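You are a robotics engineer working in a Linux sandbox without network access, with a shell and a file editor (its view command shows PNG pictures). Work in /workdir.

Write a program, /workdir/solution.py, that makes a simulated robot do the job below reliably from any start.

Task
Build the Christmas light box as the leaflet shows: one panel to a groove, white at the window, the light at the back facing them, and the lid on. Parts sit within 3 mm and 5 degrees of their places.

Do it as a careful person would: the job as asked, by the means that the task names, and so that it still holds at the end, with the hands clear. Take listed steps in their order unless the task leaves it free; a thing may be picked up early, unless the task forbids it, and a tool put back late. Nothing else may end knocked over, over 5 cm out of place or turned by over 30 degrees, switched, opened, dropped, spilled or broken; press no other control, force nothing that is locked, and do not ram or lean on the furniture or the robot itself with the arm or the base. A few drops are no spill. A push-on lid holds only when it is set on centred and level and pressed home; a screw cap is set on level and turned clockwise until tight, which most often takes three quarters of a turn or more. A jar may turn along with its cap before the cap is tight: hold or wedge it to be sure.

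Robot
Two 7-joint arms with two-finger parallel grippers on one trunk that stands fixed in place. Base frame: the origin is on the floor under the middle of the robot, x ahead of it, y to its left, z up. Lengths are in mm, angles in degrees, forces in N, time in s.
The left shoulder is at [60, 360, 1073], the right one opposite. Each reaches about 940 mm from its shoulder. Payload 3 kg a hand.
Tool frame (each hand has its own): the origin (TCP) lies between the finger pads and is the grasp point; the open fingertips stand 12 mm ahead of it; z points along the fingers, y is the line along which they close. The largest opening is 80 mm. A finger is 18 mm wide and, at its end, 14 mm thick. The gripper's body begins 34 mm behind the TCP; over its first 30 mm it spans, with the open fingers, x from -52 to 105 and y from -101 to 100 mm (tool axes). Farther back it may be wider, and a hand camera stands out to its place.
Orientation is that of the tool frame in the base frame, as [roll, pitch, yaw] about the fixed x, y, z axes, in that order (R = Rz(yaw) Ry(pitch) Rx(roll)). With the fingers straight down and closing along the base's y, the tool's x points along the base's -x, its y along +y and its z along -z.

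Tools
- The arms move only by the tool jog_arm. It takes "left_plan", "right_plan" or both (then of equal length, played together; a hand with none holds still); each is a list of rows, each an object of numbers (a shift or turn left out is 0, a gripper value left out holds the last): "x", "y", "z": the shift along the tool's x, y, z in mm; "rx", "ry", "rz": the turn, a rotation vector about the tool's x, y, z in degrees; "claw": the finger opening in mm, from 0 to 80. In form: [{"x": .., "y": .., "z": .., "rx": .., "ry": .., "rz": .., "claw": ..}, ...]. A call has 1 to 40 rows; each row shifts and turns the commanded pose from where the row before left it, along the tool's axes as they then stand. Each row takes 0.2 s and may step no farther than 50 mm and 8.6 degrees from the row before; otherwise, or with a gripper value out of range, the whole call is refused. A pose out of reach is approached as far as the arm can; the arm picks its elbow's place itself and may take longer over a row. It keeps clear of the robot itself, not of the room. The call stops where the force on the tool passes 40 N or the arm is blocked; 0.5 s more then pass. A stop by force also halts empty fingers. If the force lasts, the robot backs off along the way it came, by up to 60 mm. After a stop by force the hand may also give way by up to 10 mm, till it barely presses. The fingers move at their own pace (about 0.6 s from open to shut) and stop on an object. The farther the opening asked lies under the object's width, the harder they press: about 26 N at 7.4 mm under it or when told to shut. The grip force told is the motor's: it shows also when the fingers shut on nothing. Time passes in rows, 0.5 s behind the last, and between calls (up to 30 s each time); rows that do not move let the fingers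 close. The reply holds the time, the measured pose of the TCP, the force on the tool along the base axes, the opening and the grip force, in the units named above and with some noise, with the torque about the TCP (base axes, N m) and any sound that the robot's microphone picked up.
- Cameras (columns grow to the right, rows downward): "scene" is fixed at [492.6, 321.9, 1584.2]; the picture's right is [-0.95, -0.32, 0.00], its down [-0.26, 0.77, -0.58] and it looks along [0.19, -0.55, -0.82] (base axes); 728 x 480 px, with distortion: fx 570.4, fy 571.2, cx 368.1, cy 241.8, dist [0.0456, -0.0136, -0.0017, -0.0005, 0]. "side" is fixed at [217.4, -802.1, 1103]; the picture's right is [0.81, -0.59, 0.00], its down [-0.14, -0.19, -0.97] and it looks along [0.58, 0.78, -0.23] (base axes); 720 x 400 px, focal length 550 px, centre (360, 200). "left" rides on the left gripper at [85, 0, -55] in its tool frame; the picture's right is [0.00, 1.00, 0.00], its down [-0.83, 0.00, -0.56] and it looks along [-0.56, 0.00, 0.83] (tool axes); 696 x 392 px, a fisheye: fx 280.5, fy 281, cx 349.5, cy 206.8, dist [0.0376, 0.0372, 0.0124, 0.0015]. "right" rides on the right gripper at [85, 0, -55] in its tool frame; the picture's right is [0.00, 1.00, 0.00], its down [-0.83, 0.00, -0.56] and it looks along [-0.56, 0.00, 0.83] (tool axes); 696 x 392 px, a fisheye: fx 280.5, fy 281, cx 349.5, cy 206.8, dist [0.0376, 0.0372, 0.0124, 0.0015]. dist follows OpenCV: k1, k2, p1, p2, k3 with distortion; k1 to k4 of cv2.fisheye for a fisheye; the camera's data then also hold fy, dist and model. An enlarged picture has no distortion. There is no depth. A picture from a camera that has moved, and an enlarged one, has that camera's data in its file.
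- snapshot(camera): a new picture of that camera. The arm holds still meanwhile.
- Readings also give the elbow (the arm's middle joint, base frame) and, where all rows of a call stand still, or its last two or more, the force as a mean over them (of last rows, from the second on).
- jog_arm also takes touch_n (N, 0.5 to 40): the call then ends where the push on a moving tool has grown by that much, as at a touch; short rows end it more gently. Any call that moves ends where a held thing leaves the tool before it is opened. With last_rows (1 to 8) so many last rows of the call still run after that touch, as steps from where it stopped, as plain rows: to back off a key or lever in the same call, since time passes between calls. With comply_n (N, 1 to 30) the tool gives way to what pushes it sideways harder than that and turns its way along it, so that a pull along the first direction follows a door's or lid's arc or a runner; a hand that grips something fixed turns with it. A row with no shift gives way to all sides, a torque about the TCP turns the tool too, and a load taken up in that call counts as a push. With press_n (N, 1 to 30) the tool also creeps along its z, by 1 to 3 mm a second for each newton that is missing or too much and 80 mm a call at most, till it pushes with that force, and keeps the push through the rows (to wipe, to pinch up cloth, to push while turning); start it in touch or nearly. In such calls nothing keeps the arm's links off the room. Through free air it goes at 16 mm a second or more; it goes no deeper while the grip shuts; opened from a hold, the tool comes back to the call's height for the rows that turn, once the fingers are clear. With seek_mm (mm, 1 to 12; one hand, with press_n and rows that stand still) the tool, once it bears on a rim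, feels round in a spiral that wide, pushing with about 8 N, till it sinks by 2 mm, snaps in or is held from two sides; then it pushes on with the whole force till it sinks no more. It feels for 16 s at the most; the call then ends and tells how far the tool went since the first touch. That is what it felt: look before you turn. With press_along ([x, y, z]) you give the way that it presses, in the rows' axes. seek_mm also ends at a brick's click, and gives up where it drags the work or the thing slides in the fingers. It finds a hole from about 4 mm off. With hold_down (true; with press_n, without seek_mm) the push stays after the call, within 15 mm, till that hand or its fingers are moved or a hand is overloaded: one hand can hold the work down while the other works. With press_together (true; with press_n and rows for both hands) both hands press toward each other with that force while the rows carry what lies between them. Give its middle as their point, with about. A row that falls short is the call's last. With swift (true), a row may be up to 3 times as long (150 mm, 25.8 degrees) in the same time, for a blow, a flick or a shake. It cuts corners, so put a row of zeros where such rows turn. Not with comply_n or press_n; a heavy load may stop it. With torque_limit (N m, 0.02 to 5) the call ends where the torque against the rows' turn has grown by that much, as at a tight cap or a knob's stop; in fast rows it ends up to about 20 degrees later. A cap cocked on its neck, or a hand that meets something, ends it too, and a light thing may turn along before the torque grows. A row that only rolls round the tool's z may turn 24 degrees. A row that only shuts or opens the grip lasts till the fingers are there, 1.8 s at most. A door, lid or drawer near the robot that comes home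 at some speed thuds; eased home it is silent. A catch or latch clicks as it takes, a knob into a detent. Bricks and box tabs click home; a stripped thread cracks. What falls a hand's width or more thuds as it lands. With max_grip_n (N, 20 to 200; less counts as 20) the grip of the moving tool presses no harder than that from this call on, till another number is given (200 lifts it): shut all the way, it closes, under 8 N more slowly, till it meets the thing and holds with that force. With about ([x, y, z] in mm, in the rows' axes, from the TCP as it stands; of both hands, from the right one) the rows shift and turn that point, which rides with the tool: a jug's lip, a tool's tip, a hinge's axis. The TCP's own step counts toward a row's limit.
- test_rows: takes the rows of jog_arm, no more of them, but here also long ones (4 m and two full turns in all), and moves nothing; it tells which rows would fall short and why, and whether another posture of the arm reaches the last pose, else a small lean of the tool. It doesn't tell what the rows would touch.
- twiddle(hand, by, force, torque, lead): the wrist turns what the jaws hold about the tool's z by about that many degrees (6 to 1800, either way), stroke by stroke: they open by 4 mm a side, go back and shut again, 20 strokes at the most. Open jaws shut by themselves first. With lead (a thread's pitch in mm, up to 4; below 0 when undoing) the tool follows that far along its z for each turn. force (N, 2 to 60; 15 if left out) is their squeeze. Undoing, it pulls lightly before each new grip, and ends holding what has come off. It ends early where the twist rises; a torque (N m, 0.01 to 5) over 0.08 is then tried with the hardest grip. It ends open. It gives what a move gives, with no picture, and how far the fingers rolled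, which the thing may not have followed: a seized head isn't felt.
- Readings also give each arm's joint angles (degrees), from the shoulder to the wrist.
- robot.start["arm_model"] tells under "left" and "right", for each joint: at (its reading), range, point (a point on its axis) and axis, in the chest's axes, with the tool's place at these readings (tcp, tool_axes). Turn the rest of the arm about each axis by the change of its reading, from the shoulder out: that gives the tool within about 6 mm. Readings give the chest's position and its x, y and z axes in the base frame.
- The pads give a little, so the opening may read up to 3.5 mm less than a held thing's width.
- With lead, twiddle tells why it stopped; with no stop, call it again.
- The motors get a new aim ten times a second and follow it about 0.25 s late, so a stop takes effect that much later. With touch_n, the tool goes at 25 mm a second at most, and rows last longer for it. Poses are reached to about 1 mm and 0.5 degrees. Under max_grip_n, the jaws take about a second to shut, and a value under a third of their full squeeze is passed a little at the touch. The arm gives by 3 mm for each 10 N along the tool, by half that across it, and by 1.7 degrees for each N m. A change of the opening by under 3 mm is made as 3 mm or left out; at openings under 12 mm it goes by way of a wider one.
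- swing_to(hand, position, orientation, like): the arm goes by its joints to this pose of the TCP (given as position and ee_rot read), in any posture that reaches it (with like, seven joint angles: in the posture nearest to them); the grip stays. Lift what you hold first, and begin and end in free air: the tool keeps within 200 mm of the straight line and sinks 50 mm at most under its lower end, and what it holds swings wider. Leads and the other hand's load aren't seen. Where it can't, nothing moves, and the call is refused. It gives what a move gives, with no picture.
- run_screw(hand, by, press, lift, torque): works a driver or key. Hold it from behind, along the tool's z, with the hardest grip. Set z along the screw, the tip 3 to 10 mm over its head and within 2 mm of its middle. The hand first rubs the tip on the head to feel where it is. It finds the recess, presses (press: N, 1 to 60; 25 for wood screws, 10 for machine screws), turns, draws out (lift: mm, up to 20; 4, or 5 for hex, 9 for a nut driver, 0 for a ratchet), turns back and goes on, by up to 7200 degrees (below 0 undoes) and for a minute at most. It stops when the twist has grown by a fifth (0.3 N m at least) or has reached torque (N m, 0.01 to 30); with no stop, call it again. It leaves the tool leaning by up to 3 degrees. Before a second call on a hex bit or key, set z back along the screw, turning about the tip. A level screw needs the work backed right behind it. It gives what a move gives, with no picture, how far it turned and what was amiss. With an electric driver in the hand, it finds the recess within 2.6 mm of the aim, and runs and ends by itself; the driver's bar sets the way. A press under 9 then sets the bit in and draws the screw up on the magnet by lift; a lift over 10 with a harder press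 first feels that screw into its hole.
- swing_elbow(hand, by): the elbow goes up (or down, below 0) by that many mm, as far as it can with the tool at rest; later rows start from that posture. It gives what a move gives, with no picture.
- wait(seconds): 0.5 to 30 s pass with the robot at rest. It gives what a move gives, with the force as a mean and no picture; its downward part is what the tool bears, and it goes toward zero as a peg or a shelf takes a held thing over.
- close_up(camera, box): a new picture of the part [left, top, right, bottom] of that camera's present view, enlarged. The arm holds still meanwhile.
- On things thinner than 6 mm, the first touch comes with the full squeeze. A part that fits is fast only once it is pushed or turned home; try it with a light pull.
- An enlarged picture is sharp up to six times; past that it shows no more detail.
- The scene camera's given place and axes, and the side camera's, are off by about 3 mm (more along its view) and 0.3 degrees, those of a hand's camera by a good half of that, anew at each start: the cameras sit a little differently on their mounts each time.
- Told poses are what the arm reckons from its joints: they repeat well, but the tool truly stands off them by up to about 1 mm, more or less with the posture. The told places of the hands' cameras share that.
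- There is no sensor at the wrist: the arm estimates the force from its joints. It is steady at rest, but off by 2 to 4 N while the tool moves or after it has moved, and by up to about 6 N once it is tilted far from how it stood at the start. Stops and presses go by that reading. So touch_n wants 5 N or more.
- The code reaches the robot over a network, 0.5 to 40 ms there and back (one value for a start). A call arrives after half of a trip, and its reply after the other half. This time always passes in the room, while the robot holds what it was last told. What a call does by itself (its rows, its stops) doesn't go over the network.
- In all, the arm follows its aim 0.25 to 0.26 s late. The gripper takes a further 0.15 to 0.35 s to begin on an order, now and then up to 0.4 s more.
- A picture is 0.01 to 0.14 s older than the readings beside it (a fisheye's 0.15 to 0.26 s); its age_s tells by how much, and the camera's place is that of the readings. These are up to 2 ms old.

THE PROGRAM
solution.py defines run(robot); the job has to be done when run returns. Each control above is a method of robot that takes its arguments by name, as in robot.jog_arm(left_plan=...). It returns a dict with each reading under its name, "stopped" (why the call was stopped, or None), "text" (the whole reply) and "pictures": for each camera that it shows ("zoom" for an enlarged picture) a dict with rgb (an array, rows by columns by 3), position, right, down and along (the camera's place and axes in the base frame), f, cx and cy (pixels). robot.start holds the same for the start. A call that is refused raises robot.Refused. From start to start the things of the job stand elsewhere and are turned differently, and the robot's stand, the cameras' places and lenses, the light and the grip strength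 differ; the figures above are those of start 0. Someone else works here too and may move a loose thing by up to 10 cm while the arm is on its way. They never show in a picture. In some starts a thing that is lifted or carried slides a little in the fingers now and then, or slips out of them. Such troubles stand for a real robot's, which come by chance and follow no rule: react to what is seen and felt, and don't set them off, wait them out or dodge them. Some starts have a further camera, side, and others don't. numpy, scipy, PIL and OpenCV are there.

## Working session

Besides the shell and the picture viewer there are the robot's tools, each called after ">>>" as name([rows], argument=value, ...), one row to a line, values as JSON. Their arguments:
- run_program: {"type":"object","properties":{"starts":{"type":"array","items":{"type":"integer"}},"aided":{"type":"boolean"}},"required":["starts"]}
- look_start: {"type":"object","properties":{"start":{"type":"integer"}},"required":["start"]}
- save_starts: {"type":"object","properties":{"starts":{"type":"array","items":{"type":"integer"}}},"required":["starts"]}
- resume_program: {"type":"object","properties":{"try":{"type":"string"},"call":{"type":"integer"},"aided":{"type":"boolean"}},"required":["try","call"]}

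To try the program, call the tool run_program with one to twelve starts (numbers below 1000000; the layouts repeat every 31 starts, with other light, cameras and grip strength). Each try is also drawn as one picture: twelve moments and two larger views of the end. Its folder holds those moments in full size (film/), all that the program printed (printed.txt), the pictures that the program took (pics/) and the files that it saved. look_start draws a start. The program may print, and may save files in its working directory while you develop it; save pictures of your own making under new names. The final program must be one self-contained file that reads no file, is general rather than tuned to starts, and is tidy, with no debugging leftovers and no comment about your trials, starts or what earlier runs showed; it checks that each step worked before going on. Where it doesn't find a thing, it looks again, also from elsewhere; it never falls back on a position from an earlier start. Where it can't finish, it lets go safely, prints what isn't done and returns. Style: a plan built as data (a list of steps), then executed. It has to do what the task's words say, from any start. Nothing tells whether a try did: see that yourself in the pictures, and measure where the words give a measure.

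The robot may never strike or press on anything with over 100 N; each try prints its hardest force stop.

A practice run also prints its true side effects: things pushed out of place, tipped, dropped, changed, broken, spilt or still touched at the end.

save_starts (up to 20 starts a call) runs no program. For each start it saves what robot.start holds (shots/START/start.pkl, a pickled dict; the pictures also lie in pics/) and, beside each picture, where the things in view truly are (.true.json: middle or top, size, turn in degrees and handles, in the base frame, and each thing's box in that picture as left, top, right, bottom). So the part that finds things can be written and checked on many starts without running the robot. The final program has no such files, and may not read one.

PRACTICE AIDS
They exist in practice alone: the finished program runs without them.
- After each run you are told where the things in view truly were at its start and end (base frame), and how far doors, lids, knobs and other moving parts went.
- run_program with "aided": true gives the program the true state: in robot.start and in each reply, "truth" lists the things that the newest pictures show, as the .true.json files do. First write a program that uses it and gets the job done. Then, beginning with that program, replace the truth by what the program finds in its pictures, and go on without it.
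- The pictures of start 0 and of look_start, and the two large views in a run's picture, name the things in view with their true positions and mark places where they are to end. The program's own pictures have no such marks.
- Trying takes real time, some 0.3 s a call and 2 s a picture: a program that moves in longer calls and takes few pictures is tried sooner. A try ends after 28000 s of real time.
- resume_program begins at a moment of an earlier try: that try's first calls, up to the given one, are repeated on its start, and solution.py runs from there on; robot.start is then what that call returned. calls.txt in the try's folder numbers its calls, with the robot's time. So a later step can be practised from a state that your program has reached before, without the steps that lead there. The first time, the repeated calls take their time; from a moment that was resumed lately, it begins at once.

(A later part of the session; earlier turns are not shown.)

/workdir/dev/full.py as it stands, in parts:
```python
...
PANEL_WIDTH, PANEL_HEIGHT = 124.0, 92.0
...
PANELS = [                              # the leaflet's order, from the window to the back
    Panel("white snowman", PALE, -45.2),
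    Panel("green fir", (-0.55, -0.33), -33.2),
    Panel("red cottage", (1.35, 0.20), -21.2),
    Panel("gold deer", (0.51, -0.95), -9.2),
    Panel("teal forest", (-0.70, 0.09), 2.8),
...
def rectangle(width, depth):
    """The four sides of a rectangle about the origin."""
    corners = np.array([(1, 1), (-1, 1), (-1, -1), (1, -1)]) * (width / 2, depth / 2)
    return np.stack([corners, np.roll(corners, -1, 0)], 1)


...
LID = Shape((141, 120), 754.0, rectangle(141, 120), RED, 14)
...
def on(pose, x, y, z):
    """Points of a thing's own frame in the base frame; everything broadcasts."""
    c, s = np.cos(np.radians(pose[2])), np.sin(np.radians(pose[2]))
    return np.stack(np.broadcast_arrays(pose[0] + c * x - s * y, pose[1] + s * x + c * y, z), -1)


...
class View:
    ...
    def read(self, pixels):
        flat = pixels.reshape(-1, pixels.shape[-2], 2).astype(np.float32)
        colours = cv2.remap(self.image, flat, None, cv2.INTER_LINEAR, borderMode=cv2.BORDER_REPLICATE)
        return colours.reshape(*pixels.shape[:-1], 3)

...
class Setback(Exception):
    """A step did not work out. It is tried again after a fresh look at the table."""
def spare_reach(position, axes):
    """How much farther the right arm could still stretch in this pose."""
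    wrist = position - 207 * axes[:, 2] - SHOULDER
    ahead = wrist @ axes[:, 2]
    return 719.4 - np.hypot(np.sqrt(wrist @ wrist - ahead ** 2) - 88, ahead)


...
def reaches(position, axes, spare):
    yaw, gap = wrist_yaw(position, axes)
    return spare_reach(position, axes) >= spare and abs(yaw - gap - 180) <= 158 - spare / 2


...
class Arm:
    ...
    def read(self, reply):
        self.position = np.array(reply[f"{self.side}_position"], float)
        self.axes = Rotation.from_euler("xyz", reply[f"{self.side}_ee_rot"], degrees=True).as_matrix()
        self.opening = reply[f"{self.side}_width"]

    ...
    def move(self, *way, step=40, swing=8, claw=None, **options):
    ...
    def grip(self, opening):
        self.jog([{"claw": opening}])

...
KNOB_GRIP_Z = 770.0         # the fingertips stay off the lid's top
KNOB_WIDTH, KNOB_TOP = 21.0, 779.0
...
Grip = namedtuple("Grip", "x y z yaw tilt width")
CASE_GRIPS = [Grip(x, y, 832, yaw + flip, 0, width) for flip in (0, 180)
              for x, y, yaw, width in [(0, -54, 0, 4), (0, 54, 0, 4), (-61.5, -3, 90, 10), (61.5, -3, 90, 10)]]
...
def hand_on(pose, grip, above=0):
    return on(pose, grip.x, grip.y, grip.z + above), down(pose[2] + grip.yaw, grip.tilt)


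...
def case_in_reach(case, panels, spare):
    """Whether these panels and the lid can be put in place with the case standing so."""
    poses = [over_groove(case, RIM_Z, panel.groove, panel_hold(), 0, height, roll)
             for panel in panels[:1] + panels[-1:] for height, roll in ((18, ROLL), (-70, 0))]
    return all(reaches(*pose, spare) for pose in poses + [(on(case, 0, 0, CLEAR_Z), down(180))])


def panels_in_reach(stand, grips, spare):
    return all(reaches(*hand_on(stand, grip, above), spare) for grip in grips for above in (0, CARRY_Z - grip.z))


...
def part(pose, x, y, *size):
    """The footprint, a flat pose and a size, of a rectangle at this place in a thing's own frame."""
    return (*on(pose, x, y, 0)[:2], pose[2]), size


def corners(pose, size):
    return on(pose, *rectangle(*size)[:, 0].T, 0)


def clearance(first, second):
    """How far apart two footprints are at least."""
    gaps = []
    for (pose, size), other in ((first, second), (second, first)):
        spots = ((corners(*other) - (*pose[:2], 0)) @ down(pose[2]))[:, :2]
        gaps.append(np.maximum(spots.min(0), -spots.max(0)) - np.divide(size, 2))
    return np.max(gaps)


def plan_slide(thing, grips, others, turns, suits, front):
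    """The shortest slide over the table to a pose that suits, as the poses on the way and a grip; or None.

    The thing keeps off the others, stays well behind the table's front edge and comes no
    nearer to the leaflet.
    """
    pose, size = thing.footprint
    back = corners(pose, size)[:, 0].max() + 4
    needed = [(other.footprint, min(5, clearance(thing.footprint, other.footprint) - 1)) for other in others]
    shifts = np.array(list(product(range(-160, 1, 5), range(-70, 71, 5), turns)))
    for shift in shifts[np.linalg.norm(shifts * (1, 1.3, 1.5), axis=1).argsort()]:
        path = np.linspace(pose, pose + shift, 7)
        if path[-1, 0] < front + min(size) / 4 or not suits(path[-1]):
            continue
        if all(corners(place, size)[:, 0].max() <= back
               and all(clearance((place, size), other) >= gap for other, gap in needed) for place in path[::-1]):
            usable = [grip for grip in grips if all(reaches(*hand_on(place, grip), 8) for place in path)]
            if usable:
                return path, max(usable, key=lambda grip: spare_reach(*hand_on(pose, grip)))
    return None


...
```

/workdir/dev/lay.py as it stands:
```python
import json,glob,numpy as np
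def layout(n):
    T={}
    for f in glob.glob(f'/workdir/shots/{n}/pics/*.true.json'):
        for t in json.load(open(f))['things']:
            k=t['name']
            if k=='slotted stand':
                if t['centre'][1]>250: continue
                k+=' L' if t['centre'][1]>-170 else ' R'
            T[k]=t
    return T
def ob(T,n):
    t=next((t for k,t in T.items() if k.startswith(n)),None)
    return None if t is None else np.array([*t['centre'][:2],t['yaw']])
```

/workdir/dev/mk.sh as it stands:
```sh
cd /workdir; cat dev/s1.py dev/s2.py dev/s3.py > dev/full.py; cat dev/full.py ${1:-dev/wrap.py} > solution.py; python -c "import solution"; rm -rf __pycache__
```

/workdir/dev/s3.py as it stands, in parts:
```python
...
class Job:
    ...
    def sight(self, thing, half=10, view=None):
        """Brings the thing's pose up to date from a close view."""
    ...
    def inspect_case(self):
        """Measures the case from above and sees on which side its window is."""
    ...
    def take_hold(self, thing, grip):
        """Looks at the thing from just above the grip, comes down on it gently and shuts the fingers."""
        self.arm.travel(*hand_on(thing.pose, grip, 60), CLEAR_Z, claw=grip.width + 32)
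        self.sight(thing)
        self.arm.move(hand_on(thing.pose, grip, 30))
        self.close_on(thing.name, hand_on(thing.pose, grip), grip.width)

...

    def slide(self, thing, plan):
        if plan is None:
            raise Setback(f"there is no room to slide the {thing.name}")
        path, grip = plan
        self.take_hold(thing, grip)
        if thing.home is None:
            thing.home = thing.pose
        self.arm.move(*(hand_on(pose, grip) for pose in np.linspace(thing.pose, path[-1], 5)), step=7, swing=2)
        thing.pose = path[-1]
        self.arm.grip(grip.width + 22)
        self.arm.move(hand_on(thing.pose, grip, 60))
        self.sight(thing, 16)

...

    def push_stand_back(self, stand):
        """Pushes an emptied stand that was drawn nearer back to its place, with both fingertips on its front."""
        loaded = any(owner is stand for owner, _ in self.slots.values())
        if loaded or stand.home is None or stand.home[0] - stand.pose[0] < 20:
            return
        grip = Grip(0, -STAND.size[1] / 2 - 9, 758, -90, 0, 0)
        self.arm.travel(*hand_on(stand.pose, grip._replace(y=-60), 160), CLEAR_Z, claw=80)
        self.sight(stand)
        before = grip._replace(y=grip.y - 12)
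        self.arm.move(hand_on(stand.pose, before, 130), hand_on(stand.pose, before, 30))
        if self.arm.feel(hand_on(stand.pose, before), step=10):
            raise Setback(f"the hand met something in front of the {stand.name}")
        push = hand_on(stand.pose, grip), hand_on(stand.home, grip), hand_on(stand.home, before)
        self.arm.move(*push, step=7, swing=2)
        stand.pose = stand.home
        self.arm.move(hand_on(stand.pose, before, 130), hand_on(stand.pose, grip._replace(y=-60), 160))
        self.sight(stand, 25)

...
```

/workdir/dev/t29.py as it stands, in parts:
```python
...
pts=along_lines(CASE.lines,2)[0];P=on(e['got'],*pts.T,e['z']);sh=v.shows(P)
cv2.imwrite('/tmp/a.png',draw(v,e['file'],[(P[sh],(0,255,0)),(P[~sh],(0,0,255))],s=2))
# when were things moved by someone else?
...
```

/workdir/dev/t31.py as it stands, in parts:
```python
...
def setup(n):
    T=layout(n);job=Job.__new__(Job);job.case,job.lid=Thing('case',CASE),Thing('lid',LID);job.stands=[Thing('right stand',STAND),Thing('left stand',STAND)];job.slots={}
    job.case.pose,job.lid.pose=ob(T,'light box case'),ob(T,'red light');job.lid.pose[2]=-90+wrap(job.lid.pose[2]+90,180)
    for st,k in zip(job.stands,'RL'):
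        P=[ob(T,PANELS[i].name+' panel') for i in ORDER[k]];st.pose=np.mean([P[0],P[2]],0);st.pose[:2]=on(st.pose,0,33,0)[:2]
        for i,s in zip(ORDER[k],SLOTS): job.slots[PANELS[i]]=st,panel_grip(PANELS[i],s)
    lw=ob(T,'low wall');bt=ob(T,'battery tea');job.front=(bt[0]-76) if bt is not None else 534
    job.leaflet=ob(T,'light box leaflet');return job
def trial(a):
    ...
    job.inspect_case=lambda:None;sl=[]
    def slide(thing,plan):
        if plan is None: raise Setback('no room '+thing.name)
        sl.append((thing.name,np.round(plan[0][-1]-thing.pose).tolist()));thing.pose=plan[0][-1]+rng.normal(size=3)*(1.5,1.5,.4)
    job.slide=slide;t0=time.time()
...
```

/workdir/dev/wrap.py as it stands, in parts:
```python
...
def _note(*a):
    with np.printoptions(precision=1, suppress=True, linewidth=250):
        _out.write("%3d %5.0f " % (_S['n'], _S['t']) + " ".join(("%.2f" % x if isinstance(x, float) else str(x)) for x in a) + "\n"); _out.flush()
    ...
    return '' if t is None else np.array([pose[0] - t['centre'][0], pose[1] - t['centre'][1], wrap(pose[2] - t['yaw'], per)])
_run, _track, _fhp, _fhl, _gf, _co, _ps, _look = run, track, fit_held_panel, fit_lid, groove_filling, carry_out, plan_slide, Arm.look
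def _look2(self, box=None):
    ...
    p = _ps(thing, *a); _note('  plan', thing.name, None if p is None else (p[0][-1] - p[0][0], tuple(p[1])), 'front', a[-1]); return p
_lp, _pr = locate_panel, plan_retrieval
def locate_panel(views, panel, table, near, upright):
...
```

```bash
cd /workdir/dev; cp full.py full_v1.py; python - <<'E'
def sub(f,old,new):
    s=open(f).read(); assert s.count(old)==1,(old,s.count(old)); open(f,'w').write(s.replace(old,new))
def between(f,a,b,new):
    s=open(f).read(); i=s.index(a); j=s.index(b,i) if b else len(s); open(f,'w').write(s[:i]+new+s[j:])
between('s2.py','def corners(pose, size):',None,'''def clearance(first, second):
    """How far apart two footprints are at least. A pose's three values may be arrays."""
    gaps = []
    for (pose, size), (other, extent) in ((first, second), (second, first)):
        offset = np.abs(on((0, 0, -pose[2]), other[0] - pose[0], other[1] - pose[1], 0))
        c, s = (np.abs(function(np.radians(other[2] - pose[2]))) for function in (np.cos, np.sin))
        gaps += [offset[..., i] - (size[i] + c * extent[i] + s * extent[1 - i]) / 2 for i in (0, 1)]
    return np.max(gaps, 0)


def ways_to_slide(thing, others, turns, front):
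    """The straight ways over the table that are open to the thing, each a row of poses; the shortest come first.

    The thing keeps off the others, stays well behind the table's front edge and comes no
    nearer to the leaflet.
    """
    pose, size = thing.footprint
    shifts = np.array(list(product(range(-180, 1, 5), range(-90, 91, 5), turns)))
    ways = np.linspace([pose], pose + shifts[np.linalg.norm(shifts * (1, 1.3, 1.5), axis=1).argsort()], 7, axis=1)
    back = on(ways.T[..., None], *rectangle(*size)[:, 0].T, 0)[..., 0].max(-1)
    free = (back <= back[0] + 4) & (ways.T[0] >= min(pose[0], front + min(size) / 4))
    for other in others:
        gaps = clearance((ways.T, size), other.footprint)
        free &= gaps >= np.minimum(5, gaps[0] - 1)
    return ways[free.all(0)]
''')
between('s3.py','    def slide(self, thing, plan):','    def push_stand_back','''    def slide(self, thing, grip, goal):
        self.take_hold(thing, grip)
        if thing.home is None:
            thing.home = thing.pose
        self.arm.move(*(hand_on(pose, grip) for pose in np.linspace(thing.pose, goal, 5)), step=7, swing=2)
        thing.pose = goal
        self.arm.grip(grip.width + 22)
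        self.arm.move(hand_on(thing.pose, grip, 60))
        self.sight(thing, 16)

    def room_at_knob(self, x, y, yaw):
        """How far the hand's body keeps off what is tall while the hand, turned so, holds the knob here."""
        body = (x + 26.5 * np.cos(np.radians(yaw)), y + 26.5 * np.sin(np.radians(yaw)), yaw), (157, 202)
        panels = [part(stand.pose, 0, grip.y, PANEL_WIDTH, grip.width) for stand, grip in self.slots.values()]
        return np.min([clearance(body, footprint) for footprint in (self.case.footprint, *panels)], 0)

    def knob_grip(self):
        """The grip on the lid's knob that faces most nearly ahead and leaves the hand room."""
        yaws = np.arange(105, 286, 15)
        merits = np.minimum(self.room_at_knob(*self.lid.pose[:2], yaws), 10) - np.abs(yaws - 180) / 30
        return Grip(0, 0, KNOB_GRIP_Z, yaws[merits.argmax()] - self.lid.pose[2], 0, KNOB_WIDTH)

    def slide_until(self, thing, grips, turns, suits):
        """Slides the thing the shortest way to a pose that suits; if need be, the lid makes way first."""
        others = [other for other in (self.case, *self.stands) if other is not thing]
        knob, lid_ways = self.knob_grip(), ways_to_slide(self.lid, [thing, *others], [0], self.front)
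        room = self.room_at_knob(*lid_ways.T[:2], self.lid.pose[2] + knob.yaw)
        lid_places = lid_ways[(room >= np.minimum(4, room[0])).all(0), -1]      # the first is where it lies now
        for way in ways_to_slide(thing, others, turns, self.front):
            usable = suits(way[-1]) and [g for g in grips if all(reaches(*hand_on(pose, g), 8) for pose in way)]
            if not usable:
                continue
            gaps = clearance((way[2:].T[..., None], thing.shape.size), (lid_places.T, LID.size)).min(0)
            if gaps[0] < 3:
                if gaps.max() < 10:
                    continue
                self.slide(self.lid, knob, lid_places[np.argmax(gaps >= 10)])
            self.slide(thing, max(usable, key=lambda grip: spare_reach(*hand_on(thing.pose, grip))), way[-1])
            return
        raise Setback(f"there is no room to slide the {thing.name}")

    def bring_case_in_reach(self):
        """Slides the case by a free wall to where the arm can serve its grooves."""
        self.inspect_case()
        panels = [panel for panel in PANELS if panel in self.slots]
        if case_in_reach(self.case.pose, panels, 8):
            return
        walls = [grip for grip in CASE_GRIPS if panels == PANELS or (grip.y > 0 and PANELS[-1] in panels)]
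        self.slide_until(self.case, walls, range(-60, 61, 5), lambda pose: case_in_reach(pose, panels, 14))
        if not case_in_reach(self.case.pose, panels, 6):
            raise Setback("the case is still out of reach")

    def bring_stand_in_reach(self, stand):
        """Draws the stand nearer by one of its panels, more or less lengthwise."""
        grips = [grip for owner, grip in self.slots.values() if owner is stand]
        if panels_in_reach(stand.pose, grips, 7):
            return

        def suits(pose):
            return abs((pose - stand.pose) @ on((0, 0, pose[2]), 1, 0, 0)) <= 20 and panels_in_reach(pose, grips, 16)

        self.slide_until(stand, [grip._replace(z=836, tilt=0) for grip in grips], [0], suits)
        if not panels_in_reach(stand.pose, grips, 5):
            raise Setback(f"the {stand.name} is still out of reach")

''')
sub('wrap.py',"_run, _track, _fhp, _fhl, _gf, _co, _ps, _look = run, track, fit_held_panel, fit_lid, groove_filling, carry_out, plan_slide, Arm.look","_run, _track, _fhp, _fhl, _gf, _co, _ps, _look = run, track, fit_held_panel, fit_lid, groove_filling, carry_out, Job.slide, Arm.look")
between('wrap.py','def plan_slide','_lp, _pr','''def _slide(self, thing, grip, goal):
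    _note('  plan', thing.name, goal - thing.pose, tuple(map(float, grip)), 'front', self.front); _ps(self, thing, grip, goal)
Job.slide = _slide
''')
sub('t31.py',"""    def slide(thing,plan):
        if plan is None: raise Setback('no room '+thing.name)
        sl.append((thing.name,np.round(plan[0][-1]-thing.pose).tolist()));thing.pose=plan[0][-1]+""","""    def slide(thing,grip,goal):
        sl.append((thing.name,np.round(goal-thing.pose).astype(int).tolist()));thing.pose=goal+""")
E
cd ..; sh dev/mk.sh; awk 'length>120' dev/full.py; grep -n "corners(" dev/full.py; cd dev; time OMP_NUM_THREADS=1 python t31.py 15 v | sed 's/left stand/L/; s/right stand/R/; s/None//' | tr -d "'"
```

```text
multiprocessing.pool.RemoteTraceback: 
"""
Traceback (most recent call last):
  File "/workdir/dev/t31.py", line 18, in trial
    d=rng.uniform(30,100);w=rng.uniform(0,6.3);p=t.pose+(d*np.cos(w),d*np.sin(w),rng.uniform(-10,10));C=corners(p,t.shape.size)
                                                                                                        ^^^^^^^
NameError: name 'corners' is not defined
"""

The above exception was the direct cause of the following exception:

Traceback (most recent call last):
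  File "/workdir/dev/t31.py", line 35, in <module>
    with Pool(2) as p: R=p.map(trial,[(n,s) for n in range(31) for s in range(int(sys.argv[1]))],chunksize=2)
                         ~~~~~^^^^^^^^^^^^^^^^^^^^^^^^^^^^^^^^^^^^^^^^^^^^^^^^^^^^^^^^^^^^^^^^^^^^^^^^^^^^^^^
NameError: name 'corners' is not defined

real	0m8.122s
user	0m14.734s
sys	0m0.552s
```

```bash
cd /workdir/dev; sed -i "s/C=corners(p,t.shape.size)/C=on(p,*rectangle(*t.shape.size)[:,0].T,0)/" t31.py; time OMP_NUM_THREADS=1 python t31.py 25 v | sed 's/left stand/L/; s/right stand/R/; s/None//' | tr -d "'"
```

```text
0 0  [(L, [-35, -10, 0])] []
1 0  [(L, [-45, -10, 0])] []
2 0  [(L, [-55, -10, 0])] []
3 0  [(case, [-5, 0, -5])] []
4 0  [(R, [-20, 0, 0]), (L, [-70, -25, 0])] []
4 15 there is no room to slide the L [(R, [-25, 0, 0])] [lid moved [-34.1   5.8  -8.4]]
5 0  [(lid, [-10, 0, 0]), (case, [-35, 0, 15]), (L, [-95, -15, 0])] []
6 0  [(lid, [-30, 5, 0]), (case, [-50, -15, -20]), (L, [-35, -5, 0])] []
7 0  [(L, [-85, 5, 0])] []
8 0  [(case, [-20, -5, -10]), (L, [-115, -25, 0])] []
9 0  [] []
10 0  [(case, [-5, 0, -5]), (L, [-10, -5, 0])] []
10 18 there is no room to slide the case [] [case moved [75.2 54.9 -7.2]]
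11 0  [(lid, [-15, 0, 0]), (case, [-50, -15, 20]), (L, [-55, -10, 0])] []
12 0  [(L, [-35, -5, 0])] []
13 0  [(case, [-15, 0, -5]), (L, [-55, -5, 0])] []
14 0  [(case, [-10, 0, 15]), (L, [-30, 0, 0])] []
15 0  [(lid, [-10, 0, 0]), (case, [-40, -10, -20]), (L, [-25, -5, 0])] []
16 0  [(lid, [-35, 0, 0]), (case, [-35, -5, -10]), (L, [-85, -15, 0])] []
17 0  [(L, [-45, 0, 0])] []
18 0  [(L, [-80, -20, 0])] []
19 0  [(lid, [-20, 0, 0]), (case, [-45, -5, -5]), (R, [-20, 0, 0]), (L, [-15, 0, 0])] []
20 0  [(case, [-10, -5, -5]), (L, [-35, -10, 0])] []
21 0  [(L, [-100, -30, 0])] []
22 0  [(case, [-25, 0, 10]), (R, [-30, 0, 0]), (L, [-60, -15, 0])] []
23 0  [(L, [-115, -20, 0])] []
24 0  [(lid, [-35, 15, 0]), (case, [-55, -5, 5]), (L, [-85, -5, 0])] []
25 0  [(lid, [-50, 0, 0]), (case, [-75, -20, 0]), (lid, [0, -25, 0]), (L, [-155, -45, 0])] []
25 3 there is no room to slide the L [(lid, [-50, 0, 0]), (case, [-80, -5, 0])] [lid moved [-8.9 36.8 -9.7]]
25 5 there is no room to slide the L [(lid, [-65, 50, 0]), (case, [-80, -5, 0])] [lid moved [  6.3 -29.8  -9.5]]
25 10 there is no room to slide the L [(lid, [-60, 85, 0]), (case, [-75, -35, 0])] [case moved [-5.8 47.7  2.9]]
25 12 there is no room to slide the L [(lid, [-60, 90, 0]), (case, [-85, -75, -15])] [case moved [-8.4 90.3  4.6]]
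25 14 there is no room to slide the L [(lid, [-60, 85, 0]), (case, [-60, -35, 0])] [case moved [-20.9  49.3   1.7]]
25 16 there is no room to slide the L [(lid, [-60, 85, 0]), (case, [-90, -35, -10])] [case moved [-4.9 66.7 -6.7]]
25 20 there is no room to slide the L [(lid, [-60, 90, 0]), (case, [-90, -40, 10])] [case moved [11.8 48.8 -5.9]]
26 0  [(R, [-20, 0, 0]), (L, [-135, -25, 0])] []
27 0  [(case, [-10, 0, -5]), (L, [-70, -5, 0])] []
28 0  [(lid, [-20, 0, 0]), (case, [-35, 0, -15]), (L, [-100, -25, 0])] []
29 0  [(case, [-15, -5, -5]), (R, [-20, 0, 0]), (L, [-50, -15, 0])] []
30 0  [(lid, [-20, 0, 0]), (case, [-40, -10, 20]), (L, [-25, -5, 0])] []
30 7 there is no room to slide the case [] [lid moved [35.2 20.8  3.8]]
775 fails 10 slides 1666 max time 4.62862753868103
real	1m36.648s
user	3m4.775s
sys	0m4.958s
```

```bash
cd /workdir/dev; cp s3.py /tmp/s3_keep.py; python - <<'E'
def sub(f,old,new):
    s=open(f).read(); assert s.count(old)==1,(old,s.count(old)); open(f,'w').write(s.replace(old,new))
sub('s3.py',"[thing, *others], [0], self.front)","[thing, *others], (0, -10, 10), self.front)")
sub('s3.py',"self.room_at_knob(*lid_ways.T[:2], self.lid.pose[2] + knob.yaw)","self.room_at_knob(*(lid_ways + (0, 0, knob.yaw)).T)")
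E
cd ..; sh dev/mk.sh; cd dev;  time OMP_NUM_THREADS=1 python t31.py 25 | sed 's/left stand/L/; s/right stand/R/; s/None//' | tr -d "'"
cat > t32.py <<'E'
from t31 import *
import full
for a in((4,15),(10,18),(25,3),(25,10),(30,7)):
    G={}
    o=full.Job.slide_until
    def w(self,thing,*k): G['j']=self;return o(self,thing,*k)
    full.Job.slide_until=w;r=trial(a);full.Job.slide_until=o;j=G['j']
    im=np.full((560,420,3),255,np.uint8)
    for t in(j.case,j.lid,*j.stands):
        C=on(t.pose,*rectangle(*t.shape.size)[:,0].T,0);cv2.polylines(im,[np.stack([(C[:,0]-500)*.8,(200-C[:,1])*.8],1).astype(np.int32)],True,(0,0,255) if t is j.lid else (0,0,0))
    cv2.line(im,(int((j.front-500)*.8),0),(int((j.front-500)*.8),560),(0,160,0));cv2.putText(im,str(a)+str(r[2])[-10:],(5,15),0,.5,(0,0,0));G.setdefault('x',0);globals().setdefault('I',[]).append(im[:,:380])
cv2.imwrite('/tmp/a.png',np.hstack(I))
E
python t32.py
```

```text
10 18 there is no room to slide the case [] [case moved [75.2 54.9 -7.2]]
775 fails 1 slides 1680 max time 1.3246338367462158
real	1m41.082s
user	3m14.100s
sys	0m5.263s
```

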